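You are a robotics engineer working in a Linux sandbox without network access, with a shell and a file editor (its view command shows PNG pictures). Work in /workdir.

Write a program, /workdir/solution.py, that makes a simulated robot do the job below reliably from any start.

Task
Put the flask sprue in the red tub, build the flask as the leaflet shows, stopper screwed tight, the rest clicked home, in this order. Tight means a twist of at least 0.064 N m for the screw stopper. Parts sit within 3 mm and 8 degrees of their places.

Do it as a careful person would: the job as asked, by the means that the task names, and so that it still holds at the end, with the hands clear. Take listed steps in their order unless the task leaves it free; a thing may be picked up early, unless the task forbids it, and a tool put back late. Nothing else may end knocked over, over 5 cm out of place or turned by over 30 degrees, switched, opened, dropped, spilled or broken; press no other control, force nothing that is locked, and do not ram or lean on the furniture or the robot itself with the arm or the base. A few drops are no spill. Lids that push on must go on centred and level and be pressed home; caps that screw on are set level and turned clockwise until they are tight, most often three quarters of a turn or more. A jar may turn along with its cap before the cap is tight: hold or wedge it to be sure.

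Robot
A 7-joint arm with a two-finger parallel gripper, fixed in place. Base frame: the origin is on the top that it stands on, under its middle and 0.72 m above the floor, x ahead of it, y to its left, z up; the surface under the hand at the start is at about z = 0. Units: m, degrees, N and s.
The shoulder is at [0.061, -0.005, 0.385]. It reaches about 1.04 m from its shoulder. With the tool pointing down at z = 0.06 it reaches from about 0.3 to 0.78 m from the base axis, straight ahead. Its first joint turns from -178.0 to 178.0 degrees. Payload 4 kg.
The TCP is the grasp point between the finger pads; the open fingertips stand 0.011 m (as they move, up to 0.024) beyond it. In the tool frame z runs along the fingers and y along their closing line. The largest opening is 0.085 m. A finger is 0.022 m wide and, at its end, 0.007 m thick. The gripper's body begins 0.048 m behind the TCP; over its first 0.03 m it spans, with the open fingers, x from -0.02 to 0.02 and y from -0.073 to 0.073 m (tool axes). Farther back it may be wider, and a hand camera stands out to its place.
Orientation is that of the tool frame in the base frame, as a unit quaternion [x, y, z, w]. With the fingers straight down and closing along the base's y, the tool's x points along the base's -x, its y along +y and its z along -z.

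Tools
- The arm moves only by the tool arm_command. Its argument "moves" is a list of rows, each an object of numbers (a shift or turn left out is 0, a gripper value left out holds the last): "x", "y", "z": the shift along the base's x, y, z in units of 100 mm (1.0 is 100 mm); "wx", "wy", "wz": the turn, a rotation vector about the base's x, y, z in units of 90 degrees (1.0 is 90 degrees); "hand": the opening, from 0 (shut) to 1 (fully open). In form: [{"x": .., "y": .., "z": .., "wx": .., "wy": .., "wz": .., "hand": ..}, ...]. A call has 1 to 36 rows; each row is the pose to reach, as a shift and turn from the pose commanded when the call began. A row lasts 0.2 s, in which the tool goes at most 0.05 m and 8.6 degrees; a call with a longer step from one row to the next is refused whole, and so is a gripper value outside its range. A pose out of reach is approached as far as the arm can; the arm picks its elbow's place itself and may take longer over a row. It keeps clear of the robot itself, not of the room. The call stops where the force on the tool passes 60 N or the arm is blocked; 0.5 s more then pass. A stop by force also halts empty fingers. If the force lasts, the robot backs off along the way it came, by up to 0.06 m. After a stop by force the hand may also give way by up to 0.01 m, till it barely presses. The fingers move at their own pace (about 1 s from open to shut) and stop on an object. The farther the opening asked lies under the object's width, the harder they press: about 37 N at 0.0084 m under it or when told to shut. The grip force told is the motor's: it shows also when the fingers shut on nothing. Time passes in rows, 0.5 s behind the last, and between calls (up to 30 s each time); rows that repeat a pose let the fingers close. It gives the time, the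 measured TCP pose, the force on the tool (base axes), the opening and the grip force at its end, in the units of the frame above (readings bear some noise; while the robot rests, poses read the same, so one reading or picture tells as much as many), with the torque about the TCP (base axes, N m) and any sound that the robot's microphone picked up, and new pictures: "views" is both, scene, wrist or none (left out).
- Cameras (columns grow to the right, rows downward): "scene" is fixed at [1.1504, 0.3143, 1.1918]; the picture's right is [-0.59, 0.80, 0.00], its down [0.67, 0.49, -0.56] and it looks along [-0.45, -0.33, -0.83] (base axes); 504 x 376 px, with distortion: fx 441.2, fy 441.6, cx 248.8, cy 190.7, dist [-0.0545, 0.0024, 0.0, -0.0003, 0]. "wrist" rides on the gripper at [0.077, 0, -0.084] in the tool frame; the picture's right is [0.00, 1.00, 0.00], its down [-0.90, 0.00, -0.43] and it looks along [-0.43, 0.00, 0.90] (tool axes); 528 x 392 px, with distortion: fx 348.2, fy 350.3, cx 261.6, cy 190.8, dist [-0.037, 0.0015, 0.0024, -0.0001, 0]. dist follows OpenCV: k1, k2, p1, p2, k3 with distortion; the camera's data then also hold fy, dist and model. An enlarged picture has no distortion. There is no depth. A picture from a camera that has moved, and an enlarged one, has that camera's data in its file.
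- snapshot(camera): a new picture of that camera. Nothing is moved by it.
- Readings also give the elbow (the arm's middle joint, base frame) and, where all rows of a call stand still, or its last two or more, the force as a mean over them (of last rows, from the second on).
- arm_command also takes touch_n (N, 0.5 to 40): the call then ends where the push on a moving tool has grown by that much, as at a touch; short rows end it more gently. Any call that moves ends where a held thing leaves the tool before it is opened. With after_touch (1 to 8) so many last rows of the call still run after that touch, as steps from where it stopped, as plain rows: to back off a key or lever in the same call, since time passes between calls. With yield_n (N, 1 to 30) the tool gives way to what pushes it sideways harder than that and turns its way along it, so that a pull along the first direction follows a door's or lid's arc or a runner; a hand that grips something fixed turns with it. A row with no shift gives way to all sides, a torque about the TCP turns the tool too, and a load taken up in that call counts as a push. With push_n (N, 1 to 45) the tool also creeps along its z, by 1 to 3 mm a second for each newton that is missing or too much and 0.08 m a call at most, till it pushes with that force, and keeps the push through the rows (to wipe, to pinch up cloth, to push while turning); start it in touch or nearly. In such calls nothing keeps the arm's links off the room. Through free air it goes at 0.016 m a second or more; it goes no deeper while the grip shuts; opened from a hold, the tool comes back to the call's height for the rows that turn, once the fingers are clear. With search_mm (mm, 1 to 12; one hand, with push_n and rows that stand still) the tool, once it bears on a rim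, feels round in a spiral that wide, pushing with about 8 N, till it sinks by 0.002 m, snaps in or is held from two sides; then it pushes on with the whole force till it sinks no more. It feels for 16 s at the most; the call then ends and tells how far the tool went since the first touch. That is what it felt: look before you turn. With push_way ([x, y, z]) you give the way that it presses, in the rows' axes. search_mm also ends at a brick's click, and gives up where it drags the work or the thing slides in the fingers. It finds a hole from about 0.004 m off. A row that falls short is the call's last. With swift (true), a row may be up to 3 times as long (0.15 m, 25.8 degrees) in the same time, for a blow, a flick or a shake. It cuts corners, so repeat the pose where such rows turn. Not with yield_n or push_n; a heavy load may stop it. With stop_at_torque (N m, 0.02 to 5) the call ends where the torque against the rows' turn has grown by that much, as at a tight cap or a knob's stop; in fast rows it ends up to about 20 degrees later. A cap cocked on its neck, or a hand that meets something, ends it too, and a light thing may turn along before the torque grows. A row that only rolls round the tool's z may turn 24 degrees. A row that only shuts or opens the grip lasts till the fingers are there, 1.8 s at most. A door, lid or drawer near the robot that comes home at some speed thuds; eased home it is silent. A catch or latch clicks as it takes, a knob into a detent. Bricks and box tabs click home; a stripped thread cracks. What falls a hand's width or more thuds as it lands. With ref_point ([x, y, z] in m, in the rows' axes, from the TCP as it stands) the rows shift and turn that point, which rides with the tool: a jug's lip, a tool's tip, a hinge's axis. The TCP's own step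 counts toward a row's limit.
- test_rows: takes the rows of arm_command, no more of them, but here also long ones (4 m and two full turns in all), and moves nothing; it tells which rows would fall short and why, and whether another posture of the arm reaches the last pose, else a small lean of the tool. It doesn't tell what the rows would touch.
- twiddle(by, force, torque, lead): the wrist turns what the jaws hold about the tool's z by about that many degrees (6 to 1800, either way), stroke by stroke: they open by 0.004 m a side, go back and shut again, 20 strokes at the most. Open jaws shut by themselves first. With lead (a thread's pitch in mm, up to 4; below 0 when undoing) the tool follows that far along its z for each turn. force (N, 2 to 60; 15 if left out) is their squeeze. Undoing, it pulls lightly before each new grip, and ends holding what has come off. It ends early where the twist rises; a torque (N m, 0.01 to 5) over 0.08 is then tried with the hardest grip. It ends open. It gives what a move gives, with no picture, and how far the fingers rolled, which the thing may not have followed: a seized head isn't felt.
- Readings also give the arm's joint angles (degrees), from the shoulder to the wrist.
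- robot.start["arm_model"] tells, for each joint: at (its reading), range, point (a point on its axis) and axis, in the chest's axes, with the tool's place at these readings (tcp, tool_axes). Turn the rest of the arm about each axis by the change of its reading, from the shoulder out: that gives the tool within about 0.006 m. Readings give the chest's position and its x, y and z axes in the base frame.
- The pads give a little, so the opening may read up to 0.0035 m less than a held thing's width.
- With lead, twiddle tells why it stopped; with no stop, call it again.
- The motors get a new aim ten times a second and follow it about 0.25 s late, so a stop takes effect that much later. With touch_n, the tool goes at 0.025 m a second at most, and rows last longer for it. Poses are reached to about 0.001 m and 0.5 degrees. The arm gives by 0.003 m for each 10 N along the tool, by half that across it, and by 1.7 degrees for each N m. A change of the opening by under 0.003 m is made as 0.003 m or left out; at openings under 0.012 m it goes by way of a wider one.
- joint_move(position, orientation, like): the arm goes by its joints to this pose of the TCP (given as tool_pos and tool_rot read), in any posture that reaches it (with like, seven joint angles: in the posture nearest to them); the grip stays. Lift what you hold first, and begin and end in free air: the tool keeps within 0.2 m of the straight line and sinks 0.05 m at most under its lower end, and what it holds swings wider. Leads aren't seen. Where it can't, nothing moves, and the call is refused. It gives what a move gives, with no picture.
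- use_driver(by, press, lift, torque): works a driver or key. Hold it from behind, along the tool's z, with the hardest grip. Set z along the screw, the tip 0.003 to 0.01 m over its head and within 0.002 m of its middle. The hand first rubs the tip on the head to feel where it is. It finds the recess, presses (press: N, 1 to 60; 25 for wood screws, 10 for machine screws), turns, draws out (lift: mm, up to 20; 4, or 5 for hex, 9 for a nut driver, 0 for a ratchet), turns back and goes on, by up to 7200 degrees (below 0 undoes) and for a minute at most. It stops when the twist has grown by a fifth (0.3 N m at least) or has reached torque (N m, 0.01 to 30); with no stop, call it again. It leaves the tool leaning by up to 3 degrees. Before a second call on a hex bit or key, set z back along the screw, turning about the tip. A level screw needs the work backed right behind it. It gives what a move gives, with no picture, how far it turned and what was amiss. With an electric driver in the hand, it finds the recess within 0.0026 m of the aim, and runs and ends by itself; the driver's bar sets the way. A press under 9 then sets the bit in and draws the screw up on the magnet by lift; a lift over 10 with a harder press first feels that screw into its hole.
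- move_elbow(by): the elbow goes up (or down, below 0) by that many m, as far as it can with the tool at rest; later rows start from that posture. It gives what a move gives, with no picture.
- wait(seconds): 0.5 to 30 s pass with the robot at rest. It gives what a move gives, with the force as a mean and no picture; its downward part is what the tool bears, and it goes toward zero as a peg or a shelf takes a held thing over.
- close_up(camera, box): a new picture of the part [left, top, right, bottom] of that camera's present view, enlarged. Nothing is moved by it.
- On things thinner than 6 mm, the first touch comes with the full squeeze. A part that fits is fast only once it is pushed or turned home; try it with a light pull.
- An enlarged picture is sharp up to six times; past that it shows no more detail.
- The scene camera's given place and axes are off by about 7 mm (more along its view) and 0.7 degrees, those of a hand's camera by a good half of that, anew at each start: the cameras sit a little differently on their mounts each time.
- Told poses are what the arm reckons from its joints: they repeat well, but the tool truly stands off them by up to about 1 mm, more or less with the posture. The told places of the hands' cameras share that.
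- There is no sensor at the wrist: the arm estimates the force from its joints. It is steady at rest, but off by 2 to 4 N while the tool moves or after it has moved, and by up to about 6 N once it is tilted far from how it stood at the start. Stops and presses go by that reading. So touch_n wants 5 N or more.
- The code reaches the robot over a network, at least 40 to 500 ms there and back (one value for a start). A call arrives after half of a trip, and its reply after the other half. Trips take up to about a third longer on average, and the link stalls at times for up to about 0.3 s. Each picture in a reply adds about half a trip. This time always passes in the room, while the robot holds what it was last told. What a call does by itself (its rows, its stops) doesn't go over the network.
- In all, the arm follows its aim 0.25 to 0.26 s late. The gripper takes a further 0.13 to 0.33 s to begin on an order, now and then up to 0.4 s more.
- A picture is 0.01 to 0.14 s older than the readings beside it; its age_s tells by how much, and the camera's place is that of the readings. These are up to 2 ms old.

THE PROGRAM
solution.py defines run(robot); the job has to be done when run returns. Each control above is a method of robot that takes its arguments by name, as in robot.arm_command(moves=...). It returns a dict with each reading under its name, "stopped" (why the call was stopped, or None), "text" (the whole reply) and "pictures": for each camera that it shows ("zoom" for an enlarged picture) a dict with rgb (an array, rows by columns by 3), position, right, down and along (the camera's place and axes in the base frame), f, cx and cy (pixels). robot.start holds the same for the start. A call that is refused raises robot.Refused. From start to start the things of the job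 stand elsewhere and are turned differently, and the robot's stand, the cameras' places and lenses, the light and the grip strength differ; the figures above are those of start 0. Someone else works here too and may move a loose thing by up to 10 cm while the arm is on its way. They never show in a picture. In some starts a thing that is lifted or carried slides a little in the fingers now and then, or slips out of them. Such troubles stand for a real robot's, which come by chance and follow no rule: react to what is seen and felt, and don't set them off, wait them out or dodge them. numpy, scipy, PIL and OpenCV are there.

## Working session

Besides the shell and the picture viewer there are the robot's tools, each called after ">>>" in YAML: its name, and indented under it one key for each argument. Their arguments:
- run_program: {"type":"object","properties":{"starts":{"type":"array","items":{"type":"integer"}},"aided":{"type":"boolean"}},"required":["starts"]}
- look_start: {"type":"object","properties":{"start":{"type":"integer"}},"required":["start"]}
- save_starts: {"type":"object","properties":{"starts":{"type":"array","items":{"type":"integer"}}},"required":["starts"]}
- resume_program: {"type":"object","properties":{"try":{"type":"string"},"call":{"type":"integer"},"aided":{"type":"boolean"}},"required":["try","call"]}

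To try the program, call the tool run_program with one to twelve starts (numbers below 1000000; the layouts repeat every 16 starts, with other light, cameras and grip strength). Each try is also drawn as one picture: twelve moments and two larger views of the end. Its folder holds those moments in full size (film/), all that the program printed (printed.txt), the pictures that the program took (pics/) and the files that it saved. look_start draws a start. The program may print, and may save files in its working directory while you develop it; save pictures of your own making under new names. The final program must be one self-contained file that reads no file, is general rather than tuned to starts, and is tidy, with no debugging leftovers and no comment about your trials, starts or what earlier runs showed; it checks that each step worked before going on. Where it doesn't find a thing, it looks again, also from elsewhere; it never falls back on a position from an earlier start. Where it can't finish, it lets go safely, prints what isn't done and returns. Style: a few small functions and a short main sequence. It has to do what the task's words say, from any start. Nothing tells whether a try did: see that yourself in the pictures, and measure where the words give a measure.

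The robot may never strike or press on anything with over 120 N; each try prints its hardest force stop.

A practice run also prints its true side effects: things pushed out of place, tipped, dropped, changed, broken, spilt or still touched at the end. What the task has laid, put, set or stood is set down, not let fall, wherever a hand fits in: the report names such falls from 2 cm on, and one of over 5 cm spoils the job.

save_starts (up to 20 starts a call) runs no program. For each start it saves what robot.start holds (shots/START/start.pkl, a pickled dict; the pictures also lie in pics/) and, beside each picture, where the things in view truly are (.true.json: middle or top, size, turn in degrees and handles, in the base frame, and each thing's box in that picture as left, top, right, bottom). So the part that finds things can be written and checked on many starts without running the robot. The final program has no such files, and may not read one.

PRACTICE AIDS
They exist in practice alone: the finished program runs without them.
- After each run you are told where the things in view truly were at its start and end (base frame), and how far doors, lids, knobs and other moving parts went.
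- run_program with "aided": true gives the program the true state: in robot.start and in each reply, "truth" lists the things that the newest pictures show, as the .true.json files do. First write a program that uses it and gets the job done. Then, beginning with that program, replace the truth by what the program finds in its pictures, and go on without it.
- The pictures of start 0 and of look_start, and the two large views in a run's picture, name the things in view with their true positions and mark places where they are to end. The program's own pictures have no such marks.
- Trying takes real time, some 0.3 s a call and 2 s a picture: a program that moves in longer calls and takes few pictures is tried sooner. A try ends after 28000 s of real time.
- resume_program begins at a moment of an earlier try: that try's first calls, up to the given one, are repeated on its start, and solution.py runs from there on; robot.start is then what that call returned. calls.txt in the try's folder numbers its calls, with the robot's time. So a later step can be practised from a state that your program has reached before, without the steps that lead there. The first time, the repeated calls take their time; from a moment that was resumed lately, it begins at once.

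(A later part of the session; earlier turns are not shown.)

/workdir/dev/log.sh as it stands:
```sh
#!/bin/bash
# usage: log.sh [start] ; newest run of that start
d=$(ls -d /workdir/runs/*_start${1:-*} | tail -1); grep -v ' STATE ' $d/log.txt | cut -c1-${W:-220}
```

>>> run_program:
  starts: [0,1,2,4,5,7,8,10,14,15]
  aided: true

```text
start 0: the program ran to its end; ended at 351 s after 163 calls; force stops 0; side effects: none; picture: runs/069_start0/film.png
truly, at the start (base frame, m): flask sprue middle [0.507, -0.244, 0.048], turned 65.0 degrees; red tub top [0.209, -0.212, 0.004], turned -75.0 degrees; flask foot middle [0.717, 0.038, 0.01], turned -177.0 degrees; liner cushion middle [0.833, -0.027, 0.01], turned -122.0 degrees; steel liner middle [0.784, -0.129, 0.085], turned -139.0 degrees; rubber collar middle [0.932, -0.174, 0.005], turned -71.0 degrees; tea strainer middle [0.947, -0.012, 0.019], turned 34.0 degrees; stopper spring middle [0.376, 0.076, 0.01], turned 92.0 degrees; inner cup middle [0.527, -0.236, 0.015], turned 42.0 degrees; small flask shell middle [0.406, -0.18, 0.04], turned 65.0 degrees; neck gasket middle [0.431, 0.073, 0.004], turned -121.0 degrees; screw stopper middle [0.622, -0.043, 0.013], turned -175.0 degrees; pouring button middle [0.506, -0.023, 0.008], turned 57.0 degrees; flask cup middle [0.389, -0.042, 0.026], turned -74.0 degrees; leaflet middle [0.634, -0.417, 0.133], turned 178.0 degrees
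truly, at the end (base frame, m): flask sprue middle [0.486, -0.265, 0.048], turned 50.0 degrees; flask foot middle [0.717, 0.038, 0.01], turned -177.0 degrees; liner cushion middle [0.833, -0.027, 0.01], turned -122.0 degrees; steel liner middle [0.784, -0.129, 0.085], turned -139.0 degrees; rubber collar middle [0.932, -0.174, 0.005], turned -71.0 degrees; tea strainer middle [0.947, -0.012, 0.019], turned 34.0 degrees; stopper spring middle [0.376, 0.076, 0.01], turned 92.0 degrees; inner cup middle [0.569, 0.02, 0.015], turned 12.0 degrees; small flask shell middle [0.406, -0.176, 0.04], turned 50.0 degrees; neck gasket middle [0.431, 0.073, 0.004], turned -121.0 degrees; screw stopper middle [0.622, -0.043, 0.013], turned -175.0 degrees; pouring button middle [0.506, -0.023, 0.008], turned 57.0 degrees; flask cup middle [0.389, -0.042, 0.026], turned -74.0 degrees; leaflet middle [0.634, -0.417, 0.133], turned 178.0 degrees; red tub middle [0.203, -0.213, 0.023], turned -75.0 degrees

start 1: the program ran to its end; ended at 313 s after 178 calls; force stops 0; side effects: none; picture: runs/069_start1/film.png
truly, at the start (base frame, m): flask sprue middle [0.347, -0.108, 0.048], turned -145.0 degrees; red tub top [0.229, -0.268, 0.004], turned -154.0 degrees; flask foot middle [0.903, -0.003, 0.01], turned -88.0 degrees; liner cushion middle [0.761, -0.003, 0.01], turned -1.0 degrees; steel liner middle [0.74, -0.213, 0.085], turned -107.0 degrees; rubber collar middle [0.893, -0.219, 0.005], turned -14.0 degrees; tea strainer middle [0.564, 0.059, 0.019], turned -19.0 degrees; stopper spring middle [0.62, -0.008, 0.01], turned -136.0 degrees; inner cup middle [0.62, -0.245, 0.015], turned 115.0 degrees; small flask shell middle [0.403, -0.213,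 0.04], turned -145.0 degrees; neck gasket middle [0.551, -0.034, 0.004], turned -22.0 degrees; screw stopper middle [0.496, 0.063, 0.013], turned 20.0 degrees; pouring button middle [0.42, -0.006, 0.008], turned -74.0 degrees; flask cup middle [0.342, 0.0, 0.026], turned -84.0 degrees
truly, at the end (base frame, m): flask sprue middle [0.417, -0.22, 0.218], turned -113.0 degrees; flask foot middle [0.903, -0.003, 0.01], turned -88.0 degrees; liner cushion middle [0.761, -0.003, 0.01], turned -1.0 degrees; steel liner middle [0.74, -0.213, 0.085], turned -107.0 degrees; rubber collar middle [0.893, -0.219, 0.005], turned -14.0 degrees; tea strainer middle [0.564, 0.059, 0.019], turned -19.0 degrees; stopper spring middle [0.62, -0.008, 0.01], turned -136.0 degrees; inner cup middle [0.62, -0.245, 0.015], turned 115.0 degrees; small flask shell middle [0.407, -0.232, 0.099], turned -113.0 degrees; neck gasket middle [0.551, -0.034, 0.004], turned -22.0 degrees; screw stopper middle [0.496, 0.063, 0.013], turned 20.0 degrees; pouring button middle [0.42, -0.006, 0.008], turned -74.0 degrees; flask cup middle [0.342, 0.0, 0.026], turned -84.0 degrees; red tub middle [0.229, -0.268, 0.023], turned -154.0 degrees; leaflet middle [0.537, -0.4, 0.133], turned 177.0 degrees

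start 2: the program ran to its end; ended at 357 s after 186 calls; force stops 0; side effects: none; picture: runs/069_start2/film.png
truly, at the start (base frame, m): flask sprue middle [0.402, 0.233, 0.048], turned 86.0 degrees; red tub top [0.086, 0.329, 0.004], turned -155.0 degrees; flask foot middle [0.696, 0.41, 0.01], turned -130.0 degrees; liner cushion middle [0.855, 0.263, 0.01], turned 67.0 degrees; steel liner middle [0.685, 0.202, 0.085], turned 163.0 degrees; rubber collar middle [0.85, 0.396, 0.005], turned -7.0 degrees; tea strainer middle [0.545, 0.429, 0.019], turned 93.0 degrees; stopper spring middle [0.414, 0.192, 0.01], turned 80.0 degrees; inner cup middle [0.466, 0.382, 0.015], turned -161.0 degrees; small flask shell middle [0.285, 0.256, 0.04], turned 86.0 degrees; neck gasket middle [0.208, 0.433, 0.004], turned -173.0 degrees; screw stopper middle [0.231, 0.36, 0.013], turned -25.0 degrees; pouring button middle [0.479, 0.474, 0.008], turned 164.0 degrees; flask cup middle [0.37, 0.36, 0.026], turned -97.0 degrees; red tub middle [0.086, 0.329, 0.023], turned -155.0 degrees
truly, at the end (base frame, m): flask sprue middle [0.263, 0.245, 0.216], turned 30.0 degrees; red tub top [0.086, 0.329, 0.004], turned -155.0 degrees; flask foot middle [0.696, 0.41, 0.01], turned -130.0 degrees; liner cushion middle [0.63, 0.319, 0.01], turned 111.0 degrees; steel liner middle [0.675, 0.2, 0.085], turned 163.0 degrees; rubber collar middle [0.85, 0.396, 0.005], turned -7.0 degrees; tea strainer middle [0.545, 0.429, 0.019], turned 93.0 degrees; stopper spring middle [0.39, 0.17, 0.01], turned 51.0 degrees; inner cup middle [0.466, 0.382, 0.015], turned -161.0 degrees; small flask shell middle [0.278, 0.253, 0.098], turned 30.0 degrees; neck gasket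 middle [0.208, 0.433, 0.004], turned -173.0 degrees; screw stopper middle [0.231, 0.36, 0.013], turned -25.0 degrees; pouring button middle [0.479, 0.474, 0.008], turned 164.0 degrees; flask cup middle [0.37, 0.36, 0.026], turned -97.0 degrees; leaflet middle [0.53, 0.016, 0.133], turned 180.0 degrees

start 4: the program ran to its end; ended at 139 s after 68 calls; force stops 0; side effects: none; picture: runs/069_start4/film.png
truly, at the start (base frame, m): flask sprue middle [0.587, -0.184, 0.048], turned 83.0 degrees; red tub top [0.212, -0.25, 0.004], turned 163.0 degrees; flask foot middle [0.733, 0.021, 0.01], turned -83.0 degrees; liner cushion middle [0.574, 0.036, 0.01], turned 175.0 degrees; steel liner middle [0.834, -0.166, 0.085], turned -107.0 degrees; rubber collar middle [0.938, 0.003, 0.005], turned -118.0 degrees; tea strainer middle [0.721, -0.154, 0.019], turned -46.0 degrees; inner cup middle [0.337, -0.089, 0.015], turned 167.0 degrees; small flask shell middle [0.472, -0.154, 0.04], turned 83.0 degrees; neck gasket middle [0.351, -0.002, 0.004], turned 174.0 degrees; screw stopper middle [0.449, -0.005, 0.013], turned 155.0 degrees; pouring button middle [0.267, -0.127, 0.008], turned 62.0 degrees; flask cup middle [0.162, -0.096, 0.026], turned -33.0 degrees
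truly, at the end (base frame, m): flask sprue middle [0.587, -0.184, 0.048], turned 83.0 degrees; red tub top [0.212, -0.25, 0.004], turned 163.0 degrees; flask foot middle [0.733, 0.021, 0.01], turned -83.0 degrees; liner cushion middle [0.574, 0.036, 0.01], turned 175.0 degrees; steel liner middle [0.834, -0.166, 0.085], turned -107.0 degrees; rubber collar middle [0.938, 0.003, 0.005], turned -118.0 degrees; tea strainer middle [0.721, -0.154, 0.019], turned -46.0 degrees; stopper spring middle [0.323, -0.16, 0.01], turned 94.0 degrees; inner cup middle [0.337, -0.089, 0.015], turned 167.0 degrees; small flask shell middle [0.472, -0.154, 0.04], turned 83.0 degrees; neck gasket middle [0.351, -0.002, 0.004], turned 174.0 degrees; screw stopper middle [0.449, -0.005, 0.013], turned 155.0 degrees; pouring button middle [0.267, -0.127, 0.008], turned 62.0 degrees; flask cup middle [0.162, -0.096, 0.026], turned -33.0 degrees

start 5: the program ran to its end; ended at 365 s after 215 calls; force stops 0; side effects: none; picture: runs/069_start5/film.png
truly, at the start (base frame, m): flask sprue middle [0.438, -0.198, 0.048], turned -20.0 degrees; red tub top [0.717, -0.096, 0.004], turned -178.0 degrees; flask foot middle [0.196, -0.291, 0.01], turned 131.0 degrees; liner cushion middle [0.086, -0.156, 0.01], turned -134.0 degrees; steel liner middle [0.202, -0.044, 0.085], turned -32.0 degrees; rubber collar middle [0.014, -0.242, 0.005], turned -103.0 degrees; tea strainer middle [0.055, -0.327, 0.019], turned -20.0 degrees; stopper spring middle [0.379, -0.321, 0.01], turned 143.0 degrees; inner cup middle [0.534, -0.252, 0.015], turned -26.0 degrees; small flask shell middle [0.494, -0.093, 0.04], turned -20.0 degrees; neck gasket middle [0.312, -0.291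, 0.004], turned 29.0 degrees; screw stopper middle [0.745, -0.271, 0.013], turned 119.0 degrees; pouring button middle [0.592, -0.053, 0.008], turned 19.0 degrees; flask cup middle [0.629, -0.298, 0.026], turned 113.0 degrees; leaflet middle [0.389, 0.15, 0.133], turned 3.0 degrees; red tub middle [0.717, -0.096, 0.023], turned -178.0 degrees
truly, at the end (base frame, m): flask sprue middle [0.541, -0.14, 0.216], turned 177.0 degrees; red tub top [0.717, -0.096, 0.004], turned -178.0 degrees; flask foot middle [0.196, -0.291, 0.01], turned 131.0 degrees; liner cushion middle [0.466, -0.012, 0.01], turned -149.0 degrees; steel liner middle [0.42, -0.25, 0.085], turned -48.0 degrees; rubber collar middle [0.014, -0.242, 0.005], turned -103.0 degrees; tea strainer middle [0.055, -0.327, 0.019], turned -20.0 degrees; stopper spring middle [0.379, -0.321, 0.01], turned 143.0 degrees; inner cup middle [0.534, -0.252, 0.015], turned -26.0 degrees; small flask shell middle [0.524, -0.139, 0.098], turned 177.0 degrees; neck gasket middle [0.312, -0.291, 0.004], turned 29.0 degrees; screw stopper middle [0.675, -0.22, 0.013], turned 58.0 degrees; pouring button middle [0.592, -0.053, 0.008], turned 19.0 degrees; flask cup middle [0.629, -0.298, 0.026], turned 113.0 degrees; red tub middle [0.717, -0.096, 0.023], turned -178.0 degrees

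start 7: the program ran to its end; ended at 317 s after 201 calls; force stops 0; side effects: none; picture: runs/069_start7/film.png
truly, at the start (base frame, m): flask sprue middle [0.364, -0.095, 0.048], turned -152.0 degrees; red tub top [0.211, -0.209, 0.004], turned -175.0 degrees; flask foot middle [0.777, 0.014, 0.01], turned -40.0 degrees; liner cushion middle [0.566, 0.047, 0.01], turned 14.0 degrees; steel liner middle [0.82, -0.117, 0.085], turned -8.0 degrees; rubber collar middle [0.988, -0.089, 0.005], turned -29.0 degrees; tea strainer middle [0.895, 0.029, 0.019], turned -36.0 degrees; stopper spring middle [0.572, -0.01, 0.01], turned 64.0 degrees; inner cup middle [0.464, 0.074, 0.015], turned 106.0 degrees; small flask shell middle [0.406, -0.207, 0.04], turned -152.0 degrees; neck gasket middle [0.719, -0.221, 0.004], turned 163.0 degrees; screw stopper middle [0.492, -0.031, 0.013], turned 161.0 degrees; pouring button middle [0.426, -0.015, 0.008], turned 140.0 degrees; flask cup middle [0.237, -0.039, 0.026], turned -95.0 degrees
truly, at the end (base frame, m): flask sprue middle [0.412, -0.153, 0.216], turned -120.0 degrees; red tub top [0.211, -0.209, 0.004], turned -175.0 degrees; flask foot middle [0.777, 0.014, 0.01], turned -40.0 degrees; liner cushion middle [0.539, 0.049, 0.01], turned 14.0 degrees; steel liner middle [0.66, 0.034, 0.085], turned 6.0 degrees; rubber collar middle [0.988, -0.089, 0.005], turned -29.0 degrees; tea strainer middle [0.895, 0.029, 0.019], turned -36.0 degrees; stopper spring middle [0.572, -0.01, 0.01], turned 64.0 degrees; inner cup middle [0.464, 0.074, 0.015], turned 106.0 degrees; small flask shell middle [0.403, -0.168, 0.098], turned -120.0 degrees; neck gasket middle [0.719, -0.221, 0.004],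 turned 163.0 degrees; screw stopper middle [0.492, -0.031, 0.013], turned 161.0 degrees; pouring button middle [0.426, -0.015, 0.008], turned 140.0 degrees; flask cup middle [0.359, 0.035, 0.026], turned -81.0 degrees

start 8: the program ran to its end; ended at 139 s after 90 calls; force stops 0; side effects: none; picture: runs/069_start8/film.png
truly, at the start (base frame, m): flask sprue middle [0.372, -0.015, 0.048], turned 173.0 degrees; red tub top [0.21, -0.207, 0.004], turned 170.0 degrees; flask foot middle [0.675, 0.005, 0.01], turned -110.0 degrees; liner cushion middle [0.919, 0.032, 0.01], turned 76.0 degrees; steel liner middle [0.824, -0.24, 0.085], turned 97.0 degrees; rubber collar middle [0.716, -0.149, 0.005], turned 172.0 degrees; tea strainer middle [0.871, -0.069, 0.019], turned -48.0 degrees; stopper spring middle [0.524, -0.246, 0.01], turned 150.0 degrees; inner cup middle [0.465, 0.045, 0.015], turned -166.0 degrees; small flask shell middle [0.342, -0.131, 0.04], turned 173.0 degrees; neck gasket middle [0.325, 0.021, 0.004], turned 134.0 degrees; screw stopper middle [0.492, -0.143, 0.013], turned 103.0 degrees; pouring button middle [0.576, 0.012, 0.008], turned -115.0 degrees; flask cup middle [0.213, 0.018, 0.026], turned -19.0 degrees; leaflet middle [0.469, -0.402, 0.133], turned 175.0 degrees; red tub middle [0.21, -0.207, 0.023], turned 170.0 degrees
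truly, at the end (base frame, m): flask sprue middle [0.398, -0.142, 0.218], turned -114.0 degrees; red tub top [0.208, -0.206, 0.004], turned 172.0 degrees; flask foot middle [0.675, 0.005, 0.01], turned -110.0 degrees; liner cushion middle [0.919, 0.032, 0.01], turned 76.0 degrees; steel liner middle [0.824, -0.24, 0.085], turned 97.0 degrees; rubber collar middle [0.716, -0.149, 0.005], turned 172.0 degrees; tea strainer middle [0.871, -0.069, 0.019], turned -48.0 degrees; stopper spring middle [0.524, -0.246, 0.01], turned 150.0 degrees; inner cup middle [0.465, 0.045, 0.015], turned -166.0 degrees; small flask shell middle [0.389, -0.161, 0.1], turned -114.0 degrees; neck gasket middle [0.325, 0.021, 0.004], turned 134.0 degrees; screw stopper middle [0.492, -0.143, 0.013], turned 103.0 degrees; pouring button middle [0.576, 0.012, 0.008], turned -115.0 degrees; flask cup middle [0.213, 0.018, 0.026], turned -19.0 degrees; red tub middle [0.208, -0.206, 0.023], turned 172.0 degrees; leaflet middle [0.469, -0.402, 0.133], turned 175.0 degrees

start 10: the program ran to its end; ended at 317 s after 157 calls; force stops 0; side effects: none; picture: runs/069_start10/film.png
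truly, at the start (base frame, m): red tub top [0.193, -0.206, 0.004], turned 178.0 degrees; flask foot middle [0.727, -0.02, 0.01], turned -180.0 degrees; liner cushion middle [0.915, 0.039, 0.01], turned 62.0 degrees; steel liner middle [0.88, -0.06, 0.085], turned 128.0 degrees; rubber collar middle [0.858, -0.185, 0.005], turned -46.0 degrees; tea strainer middle [0.739, -0.234, 0.019], turned 109.0 degrees; stopper spring middle [0.551, 0.065, 0.01], turned 125.0 degrees; inner cup middle [0.35, -0.026, 0.015], turned -180.0 degrees; small flask shell middle [0.414, -0.183, 0.04], turned 4.0 degrees; neck gasket middle [0.509, -0.224, 0.004], turned 7.0 degrees; screw stopper middle [0.538, -0.021, 0.013], turned 114.0 degrees; pouring button middle [0.32, 0.063, 0.008], turned 114.0 degrees; flask cup middle [0.227, -0.024, 0.026], turned -44.0 degrees; leaflet middle [0.673, -0.38, 0.133], turned 179.0 degrees; red tub middle [0.193, -0.206, 0.023], turned 178.0 degrees
truly, at the end (base frame, m): flask sprue middle [0.401, -0.133, 0.216], turned -106.0 degrees; red tub top [0.193, -0.206, 0.004], turned 178.0 degrees; flask foot middle [0.727, -0.02, 0.01], turned -180.0 degrees; liner cushion middle [0.915, 0.039, 0.01], turned 62.0 degrees; steel liner middle [0.101, -0.409, 0.039], turned 88.0 degrees; rubber collar middle [0.858, -0.185, 0.005], turned -46.0 degrees; tea strainer middle [0.739, -0.234, 0.019], turned 109.0 degrees; stopper spring middle [0.551, 0.065, 0.01], turned 125.0 degrees; inner cup middle [0.35, -0.026, 0.015], turned -180.0 degrees; small flask shell middle [0.396, -0.15, 0.098], turned -106.0 degrees; neck gasket middle [0.509, -0.224, 0.004], turned 7.0 degrees; screw stopper middle [0.538, -0.021, 0.013], turned 114.0 degrees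; pouring button middle [0.32, 0.063, 0.008], turned 114.0 degrees; flask cup middle [0.227, -0.024, 0.026], turned -44.0 degrees; red tub middle [0.193, -0.206, 0.023], turned 178.0 degrees

start 14: the program ran to its end; ended at 344 s after 181 calls; force stops 0; side effects: none; picture: runs/069_start14/film.png
truly, at the start (base frame, m): flask sprue middle [0.391, 0.331, 0.048], turned -175.0 degrees; red tub top [0.225, 0.253, 0.004], turned 176.0 degrees; flask foot middle [0.735, 0.391, 0.01], turned -123.0 degrees; liner cushion middle [0.557, 0.354, 0.01], turned 143.0 degrees; steel liner middle [0.892, 0.376, 0.085], turned 126.0 degrees; rubber collar middle [0.683, 0.159, 0.005], turned 163.0 degrees; tea strainer middle [0.704, 0.269, 0.019], turned -112.0 degrees; stopper spring middle [0.711, 0.485, 0.01], turned -89.0 degrees; inner cup middle [0.321, 0.394, 0.015], turned -62.0 degrees; small flask shell middle [0.386, 0.211, 0.04], turned -175.0 degrees; neck gasket middle [0.422, 0.37, 0.004], turned 159.0 degrees; screw stopper middle [0.607, 0.448, 0.013], turned 52.0 degrees; pouring button middle [0.368, 0.459, 0.008], turned 91.0 degrees; flask cup middle [0.193, 0.423, 0.026], turned 81.0 degrees; leaflet middle [0.595, -0.005, 0.133], turned -179.0 degrees; red tub middle [0.225, 0.253, 0.023], turned 176.0 degrees
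truly, at the end (base frame, m): red tub top [0.225, 0.253, 0.004], turned 176.0 degrees; flask foot middle [0.735, 0.391, 0.01], turned -123.0 degrees; liner cushion middle [0.557, 0.354, 0.01], turned 143.0 degrees; steel liner middle [0.494, 0.424, 0.085], turned 145.0 degrees; rubber collar middle [0.683, 0.159, 0.005], turned 163.0 degrees; tea strainer middle [0.704, 0.269, 0.019], turned -112.0 degrees; stopper spring middle [0.711, 0.485, 0.01], turned -89.0 degrees; inner cup middle [0.321, 0.394, 0.015], turned -62.0 degrees; small flask shell middle [0.418, 0.193, 0.098], turned -45.0 degrees; screw stopper middle [0.658, 0.387, 0.013], turned 56.0 degrees; pouring button middle [0.092, 0.404, 0.008], turned 101.0 degrees; flask cup middle [0.193, 0.423, 0.026], turned 81.0 degrees; red tub middle [0.225, 0.253, 0.023], turned 176.0 degrees; leaflet middle [0.595, -0.005, 0.133], turned -179.0 degrees

start 15: the program ran to its end; ended at 289 s after 137 calls; force stops 0; side effects: fl shell/sprue is still touched; picture: runs/069_start15/film.png
truly, at the start (base frame, m): flask sprue middle [0.307, -0.114, 0.048], turned -119.0 degrees; red tub top [0.206, -0.231, 0.004], turned -176.0 degrees; flask foot middle [0.769, -0.037, 0.01], turned -8.0 degrees; liner cushion middle [0.455, -0.011, 0.01], turned 106.0 degrees; steel liner middle [0.739, -0.179, 0.085], turned -113.0 degrees; rubber collar middle [0.896, -0.012, 0.005], turned 172.0 degrees; tea strainer middle [0.894, 0.06, 0.019], turned 157.0 degrees; stopper spring middle [0.611, 0.052, 0.01], turned -97.0 degrees; inner cup middle [0.438, 0.072, 0.015], turned 29.0 degrees; small flask shell middle [0.404, -0.185, 0.04], turned -119.0 degrees; neck gasket middle [0.575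, -0.25, 0.004], turned -72.0 degrees; screw stopper middle [0.609, -0.013, 0.013], turned -62.0 degrees; pouring button middle [0.348, 0.019, 0.008], turned -138.0 degrees; flask cup middle [0.233, -0.037, 0.026], turned 177.0 degrees
truly, at the end (base frame, m): flask sprue middle [0.422, -0.176, 0.218], turned -121.0 degrees; flask foot middle [0.769, -0.037, 0.01], turned -8.0 degrees; liner cushion middle [0.455, -0.011, 0.01], turned 106.0 degrees; steel liner middle [0.739, -0.179, 0.085], turned -113.0 degrees; rubber collar middle [0.896, -0.012, 0.005], turned 172.0 degrees; tea strainer middle [0.894, 0.06, 0.019], turned 157.0 degrees; stopper spring middle [0.611, 0.052, 0.01], turned -97.0 degrees; inner cup middle [0.438, 0.072, 0.015], turned 29.0 degrees; small flask shell middle [0.416, -0.193, 0.099], turned -121.0 degrees; neck gasket middle [0.575, -0.25, 0.004], turned -72.0 degrees; screw stopper middle [0.609, -0.013, 0.013], turned -62.0 degrees; pouring button middle [0.348, 0.019, 0.008], turned -138.0 degrees; flask cup middle [0.233, -0.037, 0.026], turned 177.0 degrees; red tub middle [0.206, -0.231, 0.023], turned -176.0 degrees; leaflet middle [0.65, -0.409, 0.133], turned 177.0 degrees
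```

```bash
cd /workdir; for s in 0 1 8 15 10 4; do echo == $s; W=170 dev/log.sh $s | grep -v 'fit#\|found#\|find_handle\|calibrated' | awk '/FORCED/{f=1} f' | head -24; done
```

```text
== 0
135  273 FORCED shell {'rolls': (40,)}
135  273 stage shell
135  273 stage inner cup [inner cup, shell]
135  273 pick_up inner cup 15 -10
139  303    locate inner cup (527.8 -236.1 0.0)y0 -> (527.1 -234.8 0.0)y0 |   TRUE(527.0 -236.0 0.0) y42.0 t0
143  309    locate inner cup (527.1 -234.8 0.0)y0 -> (527.4 -234.6 0.0)y0 |   TRUE(527.0 -236.0 0.0) y42.0 t0
150  325       arm  (570.7 19.4 26.6) F [-0.2, 1.6, 0.1] w50.0 touch
152  329    let_go -> None | (569.2 19.8 0.0)y-30  TRUE(569.0 20.0 0.0) y12.0 t0
157  335    look_for inner cup -> None | (569.1 19.9 0.0)y61  TRUE(569.0 20.0 0.0) y12.0 t0
157  335    put_down (570.0 20.0 0.0)y-30 -> None | (569.1 19.9 0.0)y61  TRUE(569.0 20.0 0.0) y12.0 t0
157  335 pick_up shell -101 80
161  347 !! TROUBLE in locate : the shell is not where it was w66.1 sq0
161  347 FAILED forced ('shell',) the shell is not where it was
161  347 recover
163  350 END
== 1
153  253 FORCED shell {'rolls': (40,)}
153  253 stage shell
153  253 pick_up shell -21 80
158  287    locate shell (472.5 -284.5 48.0)y125t90.0 -> (471.5 -283.4 48.0)y125t90.0 |   TRUE(403.0 -213.0 40.0) y-145.0 t90
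165  298    ~SLIDE shell arm_command by(tool) (1.0 0.1 2.8) by(base) (-1.8 -0.6 -2.3) tilt 83 81 z229 w51.2 sq36
165  298    REFUSED joint_move it found no way there; nothing moved [  5  34   0 107  29  73 106] [   8   62    0   87   46  102 -158] (408.9 -169.6 257.2)
166  302       arm  (401.3 -162.3 256.5) F [-1.6, 0.5, -3.4] w51.2 out of reach, approached as far as the arm can: row 14 (row 14: joint 6, 7 at its end (1 is at the shou
166  302 !! TROUBLE in put_down : the arm was stopped on its way: out of reach w51.2 sq36
166  302 FAILED forced ('shell',) the arm was stopped on its way: out of reach
166  302 recover
167  303       arm  (399.1 -162.5 265.4) F [-0.5, 0.5, -3.0] w51.2 out of reach, approached as far as the arm can: row 1 (row 1: joint 6, 7 at its end (1 is at the should
168  304    REFUSED joint_move it found no way there; nothing moved [-10  64 -31  86  55 118 175] [   7   59    0   87   42  101 -170] (399.1 -162.5 265.4)
169  305    REFUSED joint_move it found no way there; nothing moved [-10  64 -31  86  55 118 175] [   7   59    0   87   42  101 -170] (399.1 -162.5 265.4)
170  306    REFUSED joint_move it found no way there; nothing moved [-10  64 -31  86  55 118 175] [  10   62    0   87   45  103 -158] (408.9 -154.6 265.4)
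171  307       arm  (398.5 -162.5 265.5) F [-0.2, -0.4, -3.2] w51.2 out of reach, approached as far as the arm can: row 1 (row 1: joint 6, 7 at its end (1 is at the shoul
171  307 !! TROUBLE in put_down : the arm was stopped on its way: out of reach w51.2 sq36
172  311       arm  (398.7 -162.6 209.3) F [-0.8, -0.7, 0.5] w51.2 touch
174  313 END
== 8
 65   86 FORCED shell {'rolls': (40,)}
 65   86 stage shell
 65   86 pick_up shell -21 80
 71  115    locate shell (344.9 -227.4 48.0)y83t90.0 -> (344.4 -227.8 48.0)y83t90.0 |   TRUE(342.0 -131.0 40.0) y173.0 t90
 78  125    REFUSED joint_move it found no way there; nothing moved [-1 42 -1 90  6 89 84] [  15   62    0   88   40  103 -161] (393.8 -109.8 256.4)
 79  129       arm  (390.5 -100.9 255.2) F [1.2, 0.9, -1.2] w51.2 out of reach, approached as far as the arm can: row 17 (row 17: joint 6, 7 at its end (1 is at the shoul
 79  129 !! TROUBLE in put_down : the arm was stopped on its way: out of reach w51.2 sq30
 79  129 FAILED forced ('shell',) the arm was stopped on its way: out of reach
 79  129 recover
 80  130       arm  (389.2 -100.6 264.7) F [1.1, -1.2, -3.4] w51.2 out of reach, approached as far as the arm can: row 1 (row 1: joint 6, 7 at its end (1 is at the should
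 80  130    REFUSED joint_move it found no way there; nothing moved [  1  65 -22  83  44 117 175] [  13   62    0   83   36  108 -173] (389.2 -100.6 264.7)
 81  131    REFUSED joint_move it found no way there; nothing moved [  1  65 -22  83  44 117 175] [  13   62    0   83   36  108 -173] (389.2 -100.6 264.7)
 82  132    REFUSED joint_move it found no way there; nothing moved [  1  65 -22  83  44 117 175] [  16   61    0   87   38  105 -161] (393.8 -94.8 264.7)
 83  133       arm  (387.8 -100.3 264.1) F [2.6, -0.5, -1.3] w51.2 out of reach, approached as far as the arm can: row 1 (row 1: joint 6, 7 at its end (1 is at the should
 83  133 !! TROUBLE in put_down : the arm was stopped on its way: out of reach w51.2 sq29
 84  137       arm  (387.2 -100.3 210.1) F [1.2, -0.8, 0.9] w51.2 touch
 86  139 END
== 15
112  221 FORCED shell {'rolls': (52,)}
112  221 stage shell
112  221 pick_up shell -9 80
117  257    locate shell (496.2 -218.1 48.0)y151t90.0 -> (496.4 -217.3 48.0)y151t90.0 |   TRUE(404.0 -185.0 40.0) y-119.0 t90
124  271    REFUSED joint_move it found no way there; nothing moved [ 22  36   3 125  44  63 100] [   7   65    0   83   44  103 -158] (409.1 -170.1 237.0)
125  275       arm  (398.6 -164.2 236.3) F [2.0, -1.0, 3.0] w50.5 out of reach, approached as far as the arm can: row 12 (row 12: joint 6, 7 at its end (1 is at the shoul
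125  275 !! TROUBLE in put_down : the arm was stopped on its way: out of reach w50.5 sq28
125  275 FAILED forced ('shell',) the arm was stopped on its way: out of reach
125  275 recover
126  276       arm  (397.5 -163.1 245.8) F [1.3, 0.1, -0.1] w50.5 out of reach, approached as far as the arm can: row 1 (row 1: joint 6, 7 at its end (1 is at the shoulde
127  278    REFUSED joint_move it found no way there; nothing moved [-12  67 -34  87  57 118 175] [   7   61    0   88   42   99 -168] (397.5 -163.1 245.8)
128  279    REFUSED joint_move it found no way there; nothing moved [-12  67 -34  87  57 118 175] [   7   61    0   88   42   99 -168] (397.5 -163.1 245.8)
129  281    REFUSED joint_move it found no way there; nothing moved [-12  67 -34  87  57 118 175] [   9   63    0   87   42  102 -160] (394.1 -155.1 245.8)
130  282       arm  (396.2 -163.2 246.1) F [2.6, 0.0, 2.1] w50.5 out of reach, approached as far as the arm can: row 1 (row 1: joint 6, 7 at its end (1 is at the shoulder
130  282 !! TROUBLE in put_down : the arm was stopped on its way: out of reach w50.5 sq28
131  286       arm  (395.9 -163.3 208.8) F [3.5, -2.2, 4.6] w50.5 touch
133  289       arm  (394.0 -162.6 252.5) F [4.4, -1.0, 2.0] w58.9 out of reach, approached as far as the arm can: row 2 (row 2: joint 6, 7 at its end (1 is at the shoulde
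133  289 END
== 10
 74  130 FORCED shell {'rolls': (40,)}
 74  130 stage shell
 74  130 pick_up shell -21 80
 78  157    locate shell (393.7 -87.6 48.0)y-86t90.0 -> (391.3 -88.1 48.0)y-86t90.0 |   TRUE(414.0 -183.0 40.0) y4.0 t90
 90  183    measure_droop -> None |  (396.5 -142.1 36.0)y-105t4.3 w51.2 sq29 TRUE(397.8 -139.2 38.5) y-106.0 t8
 92  187    ~SLIDE shell arm_command by(tool) (0.4 1.5 -1.3) by(base) (-0.5 1.8 0.7) tilt 84 2 z100 w51.2 sq29
 92  187       arm  (407.8 -125.9 205.1) F [-7.2, 4.3, 0.8] w51.2 touch
 93  189    ~SLIDE shell arm_command by(tool) (-1.6 0.2 1.9) by(base) (-1.0 -1.1 -2.0) tilt 2 0 z98 w65.2 sq0
 94  190    let_go -> None | (404.9 -129.9 1.4)y-105  TRUE(400.8 -133.2 0.5) y-106.0 t0
100  203    look_for shell -> None | (402.3 -133.5 0.0)y61  TRUE(400.8 -133.2 0.5) y-106.0 t0
100  203    put_down (405.0 -130.0 0.0)y-105 -> None | (402.3 -133.5 0.0)y61  TRUE(400.8 -133.2 0.5) y-106.0 t0
100  203 stage liner
100  203 pick_up liner 0 30
105  217    locate liner (883.2 -59.8 0.0)y0 -> (881.5 -60.2 0.0)y0 |   TRUE(880.0 -60.0 0.5) y128.0 t0
109  221    locate liner (881.5 -60.2 0.0)y0 -> (881.5 -60.4 0.0)y0 |   TRUE(880.0 -60.0 0.5) y128.0 t0
118  240       arm  (355.6 -292.1 182.9) F [-1.9, 0.3, -2.3] w37.7 touch
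120  244    let_go -> None | (361.8 -295.9 -0.6)y-30  TRUE(361.0 -293.0 0.5) y97.0 t0
125  250    look_for liner -> None | (362.1 -293.6 0.0)y61  TRUE(361.0 -293.0 0.5) y97.0 t0
125  250    put_down (360.0 -295.0 0.0)y-30 -> None | (362.1 -293.6 0.0)y61  TRUE(361.0 -293.0 0.5) y97.0 t0
125  250 pick_up liner 255 0
129  259    locate liner (362.1 -293.6 0.0)y61 -> (361.5 -293.3 0.0)y61 |   TRUE(361.0 -293.0 0.5) y97.0 t0
133  264    locate liner (361.5 -293.3 0.0)y61 -> (361.8 -293.3 0.0)y61 |   TRUE(361.0 -293.0 0.5) y97.0 t0
138  277    ~SLIDE liner joint_move by(tool) (-11.1 0.6 -1.0) by(base) (-10.5 1.4 -3.5) tilt 0 19 z501 w37.7 sq35
139  282    ~SLIDE liner joint_move by(tool) (-3.1 -0.5 0.4) by(base) (-1.5 -1.2 -2.6) tilt 19 50 z531 w37.2 sq35
== 4
 66  113 FORCED shell {'rolls': (52,)}
 66  113 stage shell
 66  113 !! TROUBLE in stage : the hand cannot get at the shell w85.3 sq0
 66  113 FAILED forced ('shell',) the hand cannot get at the shell
 66  113 recover
 68  138 END
```

```bash
cd /workdir && grep -c REFUSED runs/06[68]*/log.txt | tr '\n' ' '; grep -h REFUSED runs/06[68]*/log.txt | cut -c1-170 | head; for s in 2 5 7 14 10; do echo == $s; W=150 dev/log.sh $s | grep 'FORCED\|FAILED\|TROUBLE\|DONE\|droop\|pick_up\|put_down\|REFUSED'; done; W=170 dev/log.sh 0 | head -30
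```

```text
runs/066_start100/log.txt:0 runs/066_start101/log.txt:1 runs/066_start102/log.txt:0 runs/066_start103/log.txt:1 runs/066_start104/log.txt:0 runs/066_start105/log.txt:0 runs/066_start106/log.txt:0 runs/066_start107/log.txt:0 runs/066_start108/log.txt:4 runs/066_start109/log.txt:0 runs/066_start110/log.txt:1 runs/066_start111/log.txt:0 runs/068_start112/log.txt:0 runs/068_start113/log.txt:0 runs/068_start114/log.txt:1 runs/068_start115/log.txt:0 runs/068_start116/log.txt:0 runs/068_start117/log.txt:1 runs/068_start118/log.txt:0 runs/068_start119/log.txt:1 runs/068_start120/log.txt:0 runs/068_start121/log.txt:0 runs/068_start122/log.txt:0 runs/068_start123/log.txt:3  88  158    REFUSED joint_move it found no way there; nothing moved [-8 13  1 89  0 72 -6] [-17 -23   0 121   0  82 -13] (201.0 -43.6 419.9)
322  641    REFUSED joint_move it found no way there; nothing moved [ -4  62   0  78 -38  12  30] [  0  55   0  97 -84  -8  71] (699.4 -38.5 82.8)
751 1382    REFUSED joint_move it found no way there; nothing moved [ 74  24  -2  95   1  64 -48] [ 94  12   0 113   0  56  -4] (36.7 342.7 310.0)
752 1384    REFUSED joint_move it found no way there; nothing moved [ 77  13 -20 112   6  56 -10] [ 94  12   0 113   0  56  -4] (36.7 342.7 310.0)
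763 1399    REFUSED joint_move it found no way there; nothing moved [ 77  13 -21 112   6  56 -10] [ 94  12   0 113   0  55  -4] (37.0 342.9 308.8)
764 1400    REFUSED joint_move it found no way there; nothing moved [ 76  13 -21 113   6  55 -10] [ 94  12   0 113   0  55  -4] (37.0 342.9 308.8)
104  172    REFUSED joint_move it found no way there; nothing moved [47 32 -2 88  9 67 42] [  69   60    0   86   51  102 -155] (402.1 235.1 276.9)
126  230    REFUSED joint_move it found no way there; nothing moved [ 86   7   0 121   0  47   1] [ 86  25   0 100   1  77   1] (85.1 321.4 299.9)
 71  115    REFUSED joint_move it found no way there; nothing moved [-12 -18   3 134   1  65 -16] [-52 -10   0 128   0  63  -8] (179.9 -156.9 338.6)
323  586    REFUSED joint_move it found no way there; nothing moved [ -4  61   0  78 -38  12  31] [  0  54   0  97 -85  -8  71] (698.6 -38.1 83.7)
== 2
 66  110 FORCED shell {'rolls': (40,)}
 66  110 pick_up shell -101 80
 82  164    measure_droop -> None |  (279.3 208.3 36.0)y30t7.0 w49.9 sq29 TRUE(270.8 229.2 33.5) y30.0 t0
 93  187    put_down (270.0 230.0 0.0)y30 -> None | (263.1 244.4 0.0)y61  TRUE(262.8 244.2 0.5) y30.0 t0
 93  187 pick_up liner 15 0
105  213 FAILED lay ('liner', Generator(PCG64) at 0x7FC5CE3F4E40) probe: no place
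116  229    put_down (675.0 200.0 0.0)y0 -> None | (674.7 199.7 0.0)y61  TRUE(675.0 200.0 0.5) y163.0 t0
116  229 pick_up spring 15 0
128  253 FAILED lay ('spring', Generator(PCG64) at 0x7FC5CE3F4E40) probe: no place
140  272    put_down (390.0 170.0 0.0)y-30 -> None | (390.2 169.8 0.0)y-30  TRUE(390.0 170.0 0.0) y51.0 t0
140  272 pick_up cushion 345 30
166  322    put_down (630.0 320.0 0.0)y45 -> None | (630.1 319.5 0.0)y61  TRUE(630.0 320.0 0.0) y112.0 t0
166  322 pick_up cushion 330 0
176  340 FAILED lay ('cushion', Generator(PCG64) at 0x7FC5CE3F4E40) probe: no place
186  354    put_down (630.0 320.0 0.0)y60 -> None | (629.7 319.1 0.0)y61  TRUE(630.0 319.0 0.0) y111.0 t0
== 5
 75  129 FORCED shell {'rolls': (40,)}
 75  129 pick_up shell -101 80
 76  132    REFUSED joint_move it found no way there; nothing moved [-16 -18   0 134   0  64 -14] [-23  25   0  94  -2  88 -50] (350.8 -109.9 338.5)
 92  166    measure_droop -> None |  (543.0 -133.0 35.9)y-180t3.9 w49.9 sq33 TRUE(541.5 -136.0 34.5) y180.0 t6
102  185    put_down (540.0 -145.0 0.0)y180 -> None | (541.6 -139.2 0.0)y61  TRUE(540.5 -139.0 0.5) y180.0 t0
102  185 pick_up liner 345 -20
125  221    put_down (420.0 -250.0 0.0)y-15 -> None | (420.8 -249.7 0.0)y61  TRUE(420.0 -250.0 0.5) y-47.0 t0
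125  221 pick_up liner 270 0
135  237 FAILED lay ('liner', Generator(PCG64) at 0x7FC45BC00BA0) probe: no place
145  249    put_down (420.0 -250.0 0.0)y60 -> None | (421.0 -249.8 0.0)y60  TRUE(420.0 -250.0 0.5) y-48.0 t0
145  249 pick_up cushion 270 -30
162  279 !! TROUBLE in put_down : something is in the way of the cushion w39.7 sq12
162  279 FAILED lay ('cushion', Generator(PCG64) at 0x7FC45BC00BA0) something is in the way of the cushion
166  285 !! TROUBLE in put_down : something is in the way of the cushion w39.7 sq12
169  289 pick_up stopper 345 10
192  326    put_down (675.0 -220.0 0.0)y-60 -> None | (675.3 -219.4 0.0)y61  TRUE(675.0 -220.0 0.5) y59.0 t0
192  326 pick_up stopper 345 0
203  345 FAILED lay ('stopper', Generator(PCG64) at 0x7FC45BC00BA0) probe: no place
214  362    put_down (675.0 -220.0 0.0)y60 -> None | (675.4 -220.2 0.0)y61  TRUE(675.0 -220.0 0.5) y58.0 t0
== 7
 66   90 FORCED shell {'rolls': (52,)}
 66   90 pick_up shell 171 -80
 82  135    measure_droop -> None |  (396.6 -171.1 36.2)y-120t4.1 w50.5 sq30 TRUE(403.8 -163.8 36.5) y-120.0 t2
 91  147    put_down (405.0 -160.0 0.0)y-120 -> None | (413.0 -152.4 0.0)y61  TRUE(411.8 -152.8 0.5) y-120.0 t0
 91  147 pick_up liner 345 20
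115  184    put_down (660.0 35.0 0.0)y15 -> None | (658.6 35.7 0.0)y61  TRUE(658.0 35.0 0.5) y7.0 t0
115  184 pick_up liner 300 0
125  197 FAILED lay ('liner', Generator(PCG64) at 0x7F88C69DCE40) probe: no place
135  208    put_down (660.0 35.0 0.0)y60 -> None | (660.3 35.5 0.0)y61  TRUE(660.0 34.0 0.5) y6.0 t0
135  208 pick_up cup 345 -20
158  243    put_down (360.0 35.0 0.0)y15 -> None | (359.8 34.5 0.0)y61  TRUE(359.0 34.0 0.0) y-80.0 t0
158  243 pick_up cup 300 0
168  260 FAILED lay ('cup', Generator(PCG64) at 0x7F88C69DCE40) probe: no place
178  272    put_down (360.0 35.0 0.0)y60 -> None | (360.3 36.3 0.0)y61  TRUE(359.0 35.0 0.0) y-81.0 t0
178  272 pick_up cushion 135 0
189  295 FAILED lay ('cushion', Generator(PCG64) at 0x7F88C69DCE40) probe: no place
201  316    put_down (540.0 50.0 0.0)y0 -> None | (540.0 49.5 0.0)y61  TRUE(539.0 49.0 0.0) y14.0 t0
== 14
 74  120 FORCED shell {'rolls': (40,)}
 74  120 pick_up shell -21 80
 91  180    measure_droop -> None |  (414.8 193.7 36.3)y-45t7.0 w51.2 sq38 TRUE(410.8 199.6 37.5) y-46.0 t10
101  197    put_down (405.0 215.0 0.0)y-45 -> None | (405.7 206.2 0.0)y61  TRUE(405.6 205.4 0.5) y-45.0 t0
101  197 pick_up liner 30 40
127  244    put_down (495.0 425.0 0.0)y15 -> None | (494.5 423.5 0.0)y61  TRUE(494.0 423.0 0.5) y146.0 t0
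127  244 pick_up liner 345 0
138  263 FAILED lay ('liner', Generator(PCG64) at 0x7F24DC061000) probe: no place
149  277    put_down (495.0 425.0 0.0)y60 -> None | (494.9 424.7 0.0)y61  TRUE(494.0 424.0 0.5) y145.0 t0
149  277 pick_up button 60 0
173  327 pick_up stopper 45 0
179  341 !! TROUBLE in locate : the stopper is not where it was w56.0 sq0
179  341 FAILED lay ('stopper', Generator(PCG64) at 0x7F24DC061000) the stopper is not where it was
== 10
 74  130 FORCED shell {'rolls': (40,)}
 74  130 pick_up shell -21 80
 90  183    measure_droop -> None |  (396.5 -142.1 36.0)y-105t4.3 w51.2 sq29 TRUE(397.8 -139.2 38.5) y-106.0 t8
100  203    put_down (405.0 -130.0 0.0)y-105 -> None | (402.3 -133.5 0.0)y61  TRUE(400.8 -133.2 0.5) y-106.0 t0
100  203 pick_up liner 0 30
125  250    put_down (360.0 -295.0 0.0)y-30 -> None | (362.1 -293.6 0.0)y61  TRUE(361.0 -293.0 0.5) y97.0 t0
125  250 pick_up liner 255 0
148  303    REFUSED joint_move it found no way there; nothing moved [-110    4    2   82  -25   96   68] [-79 -14   0  96   4  78 -11] (100.9 -313.0 5
149  306    REFUSED joint_move it found no way there; nothing moved [-109  -15  -20   96   -4   78   -1] [-79 -14   0  96   4  78 -11] (100.9 -313.0 5
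153  309 FORCED liner {'rolls': (40,)}
153  309 !! TROUBLE in stage : the hand cannot get at the liner w84.8 sq0
153  309 FAILED forced ('liner',) the hand cannot get at the liner
  2    4 survey
119  243    calibrated (597.9 -143.5 0.0)y87 -> (600.0 -139.8 0.0)y90 90.3 (-1.8 0.6 3.4 -0.6 -3.5 1.4)
135  273    found#1 10 views; shell(311.9 -154.1 48.0)y-25t90.0s1.18
135  273 FORCED shell {'rolls': (40,)}
135  273 stage shell
135  273 stage inner cup [inner cup, shell]
135  273 pick_up inner cup 15 -10
139  303       fit#1 inner cup moved (-0.7 1.3 0.0) sharp 0.41
139  303    locate inner cup (527.8 -236.1 0.0)y0 -> (527.1 -234.8 0.0)y0 |   TRUE(527.0 -236.0 0.0) y42.0 t0
143  309       fit#2 inner cup moved (0.4 0.2 0.0) sharp 0.38
143  309    locate inner cup (527.1 -234.8 0.0)y0 -> (527.4 -234.6 0.0)y0 |   TRUE(527.0 -236.0 0.0) y42.0 t0
150  325       arm  (570.7 19.4 26.6) F [-0.2, 1.6, 0.1] w50.0 touch
152  329    let_go -> None | (569.2 19.8 0.0)y-30  TRUE(569.0 20.0 0.0) y12.0 t0
156  335    found#2 1 views; inner cup(569.5 20.2 0.0)y-30s1.46
157  335    found#3 1 views; inner cup(569.1 19.9 0.0)y61s1.89
157  335    look_for inner cup -> None | (569.1 19.9 0.0)y61  TRUE(569.0 20.0 0.0) y12.0 t0
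157  335    put_down (570.0 20.0 0.0)y-30 -> None | (569.1 19.9 0.0)y61  TRUE(569.0 20.0 0.0) y12.0 t0
157  335 pick_up shell -101 80
161  347       fit#3 shell moved (-0.7 12.0 0.0) sharp 0.06
161  347 !! TROUBLE in locate : the shell is not where it was w66.1 sq0
161  347 FAILED forced ('shell',) the shell is not where it was
161  347 recover
163  350 END
```

View /workdir/runs/069_start0/film.png

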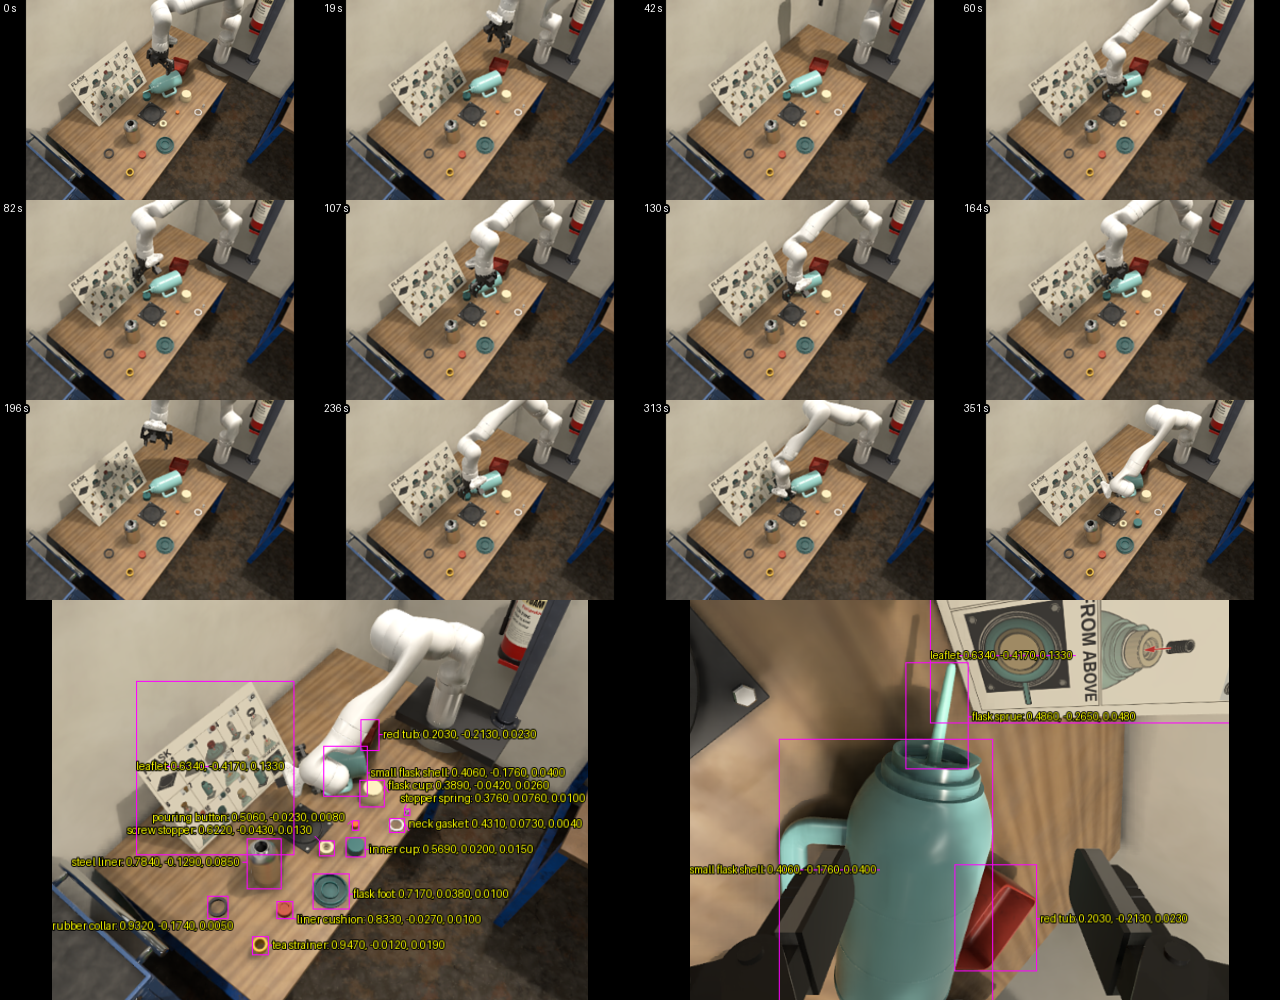

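```bash
cd /workdir && for f in runs/06[4689]*/log.txt; do echo -n "$(echo $f | cut -c6- | sed 's/.log.txt//; s/_start/:/')=$(grep -m1 calibrated $f | awk '{print $1}') "; done; echo; python - <<'E'
import pickle
for n in (1,2,3):
    d=pickle.load(open(f'/workdir/runs/069_start0/parts{n}.pkl','rb')); print(n,d['raw']['shell']['centre'],d['raw']['shell']['yaw'],d['raw']['tub'])
E
sed -n 140,165p runs/069_start0/calls.txt | cut -c1-170; ls runs/069_start0/pics | head -60 | tr '\n' ' '
```

```text
064:80=37 064:81=34 064:82=34 064:83=108 064:85=63 064:87=142 064:88=157 064:89=176 064:92=40 064:93=44 064:94=36 064:95=51 066:100=37 066:101=64 066:102=37 066:103=35 066:104=40 066:105=35 066:106=41 066:107=37 066:108=44 066:109=35 066:110=61 066:111=37 068:112=241 068:113=288 068:114=34 068:115=62 068:116=37 068:117=36 068:118=40 068:119=37 068:120=84 068:121=46 068:122=103 068:123=276 069:0=119 069:1=140 069:10=43 069:14=47 069:15=100 069:2=34 069:4=36 069:5=39 069:7=35 069:8=35 
1 [0.406, -0.18, 0.04] 65.0 {'name': 'red tub', 'top': [0.209, -0.212, 0.004], 'size': [0.102, 0.102], 'yaw': -75.0}
2 [0.406, -0.176, 0.04] 50.0 {'name': 'red tub', 'top': [0.203, -0.213, 0.004], 'size': [0.102, 0.102], 'yaw': -75.0}
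3 [0.406, -0.176, 0.04] 50.0 {'name': 'red tub', 'top': [0.203, -0.213, 0.004], 'size': [0.102, 0.102], 'yaw': -75.0}
140 305.2 s arm_command
141 306.4 s arm_command
142 309.1 s arm_command
143 309.5 s close_up
144 311.0 s arm_command
145 313.2 s arm_command
146 315.0 s arm_command
147 316.7 s arm_command
148 320.4 s joint_move
149 322.2 s arm_command
150 325.4 s arm_command
151 327.2 s arm_command
152 329.0 s arm_command
153 331.1 s arm_command
154 333.1 s joint_move
155 335.0 s arm_command
156 335.5 s close_up
157 338.1 s close_up
158 341.8 s arm_command
159 344.7 s joint_move
160 346.6 s arm_command
161 347.1 s close_up
162 349.0 s arm_command
163 350.5 s arm_command
000_scene.json 000_scene.png 000_wrist.json 000_wrist.png 012_zoom.json 012_zoom.png 021_zoom.json 021_zoom.png 027_zoom.json 027_zoom.png 034_zoom.json 034_zoom.png 039_zoom.json 039_zoom.png 044_zoom.json 044_zoom.png 049_zoom.json 049_zoom.png 054_zoom.json 054_zoom.png 061_zoom.json 061_zoom.png 068_zoom.json 068_zoom.png 072_zoom.json 072_zoom.png 078_zoom.json 078_zoom.png 083_zoom.json 083_zoom.png 087_zoom.json 087_zoom.png 094_zoom.json 094_zoom.png 100_zoom.json 100_zoom.png 105_zoom.json 105_zoom.png 110_zoom.json 110_zoom.png 115_zoom.json 115_zoom.png 119_zoom.json 119_zoom.png 125_zoom.json 125_zoom.png 131_zoom.json 131_zoom.png 136_zoom.json 136_zoom.png 140_zoom.json 140_zoom.png 145_zoom.json 145_zoom.png 149_zoom.json 149_zoom.png 154_zoom.json 154_zoom.png 158_zoom.json 158_zoom.png 
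```

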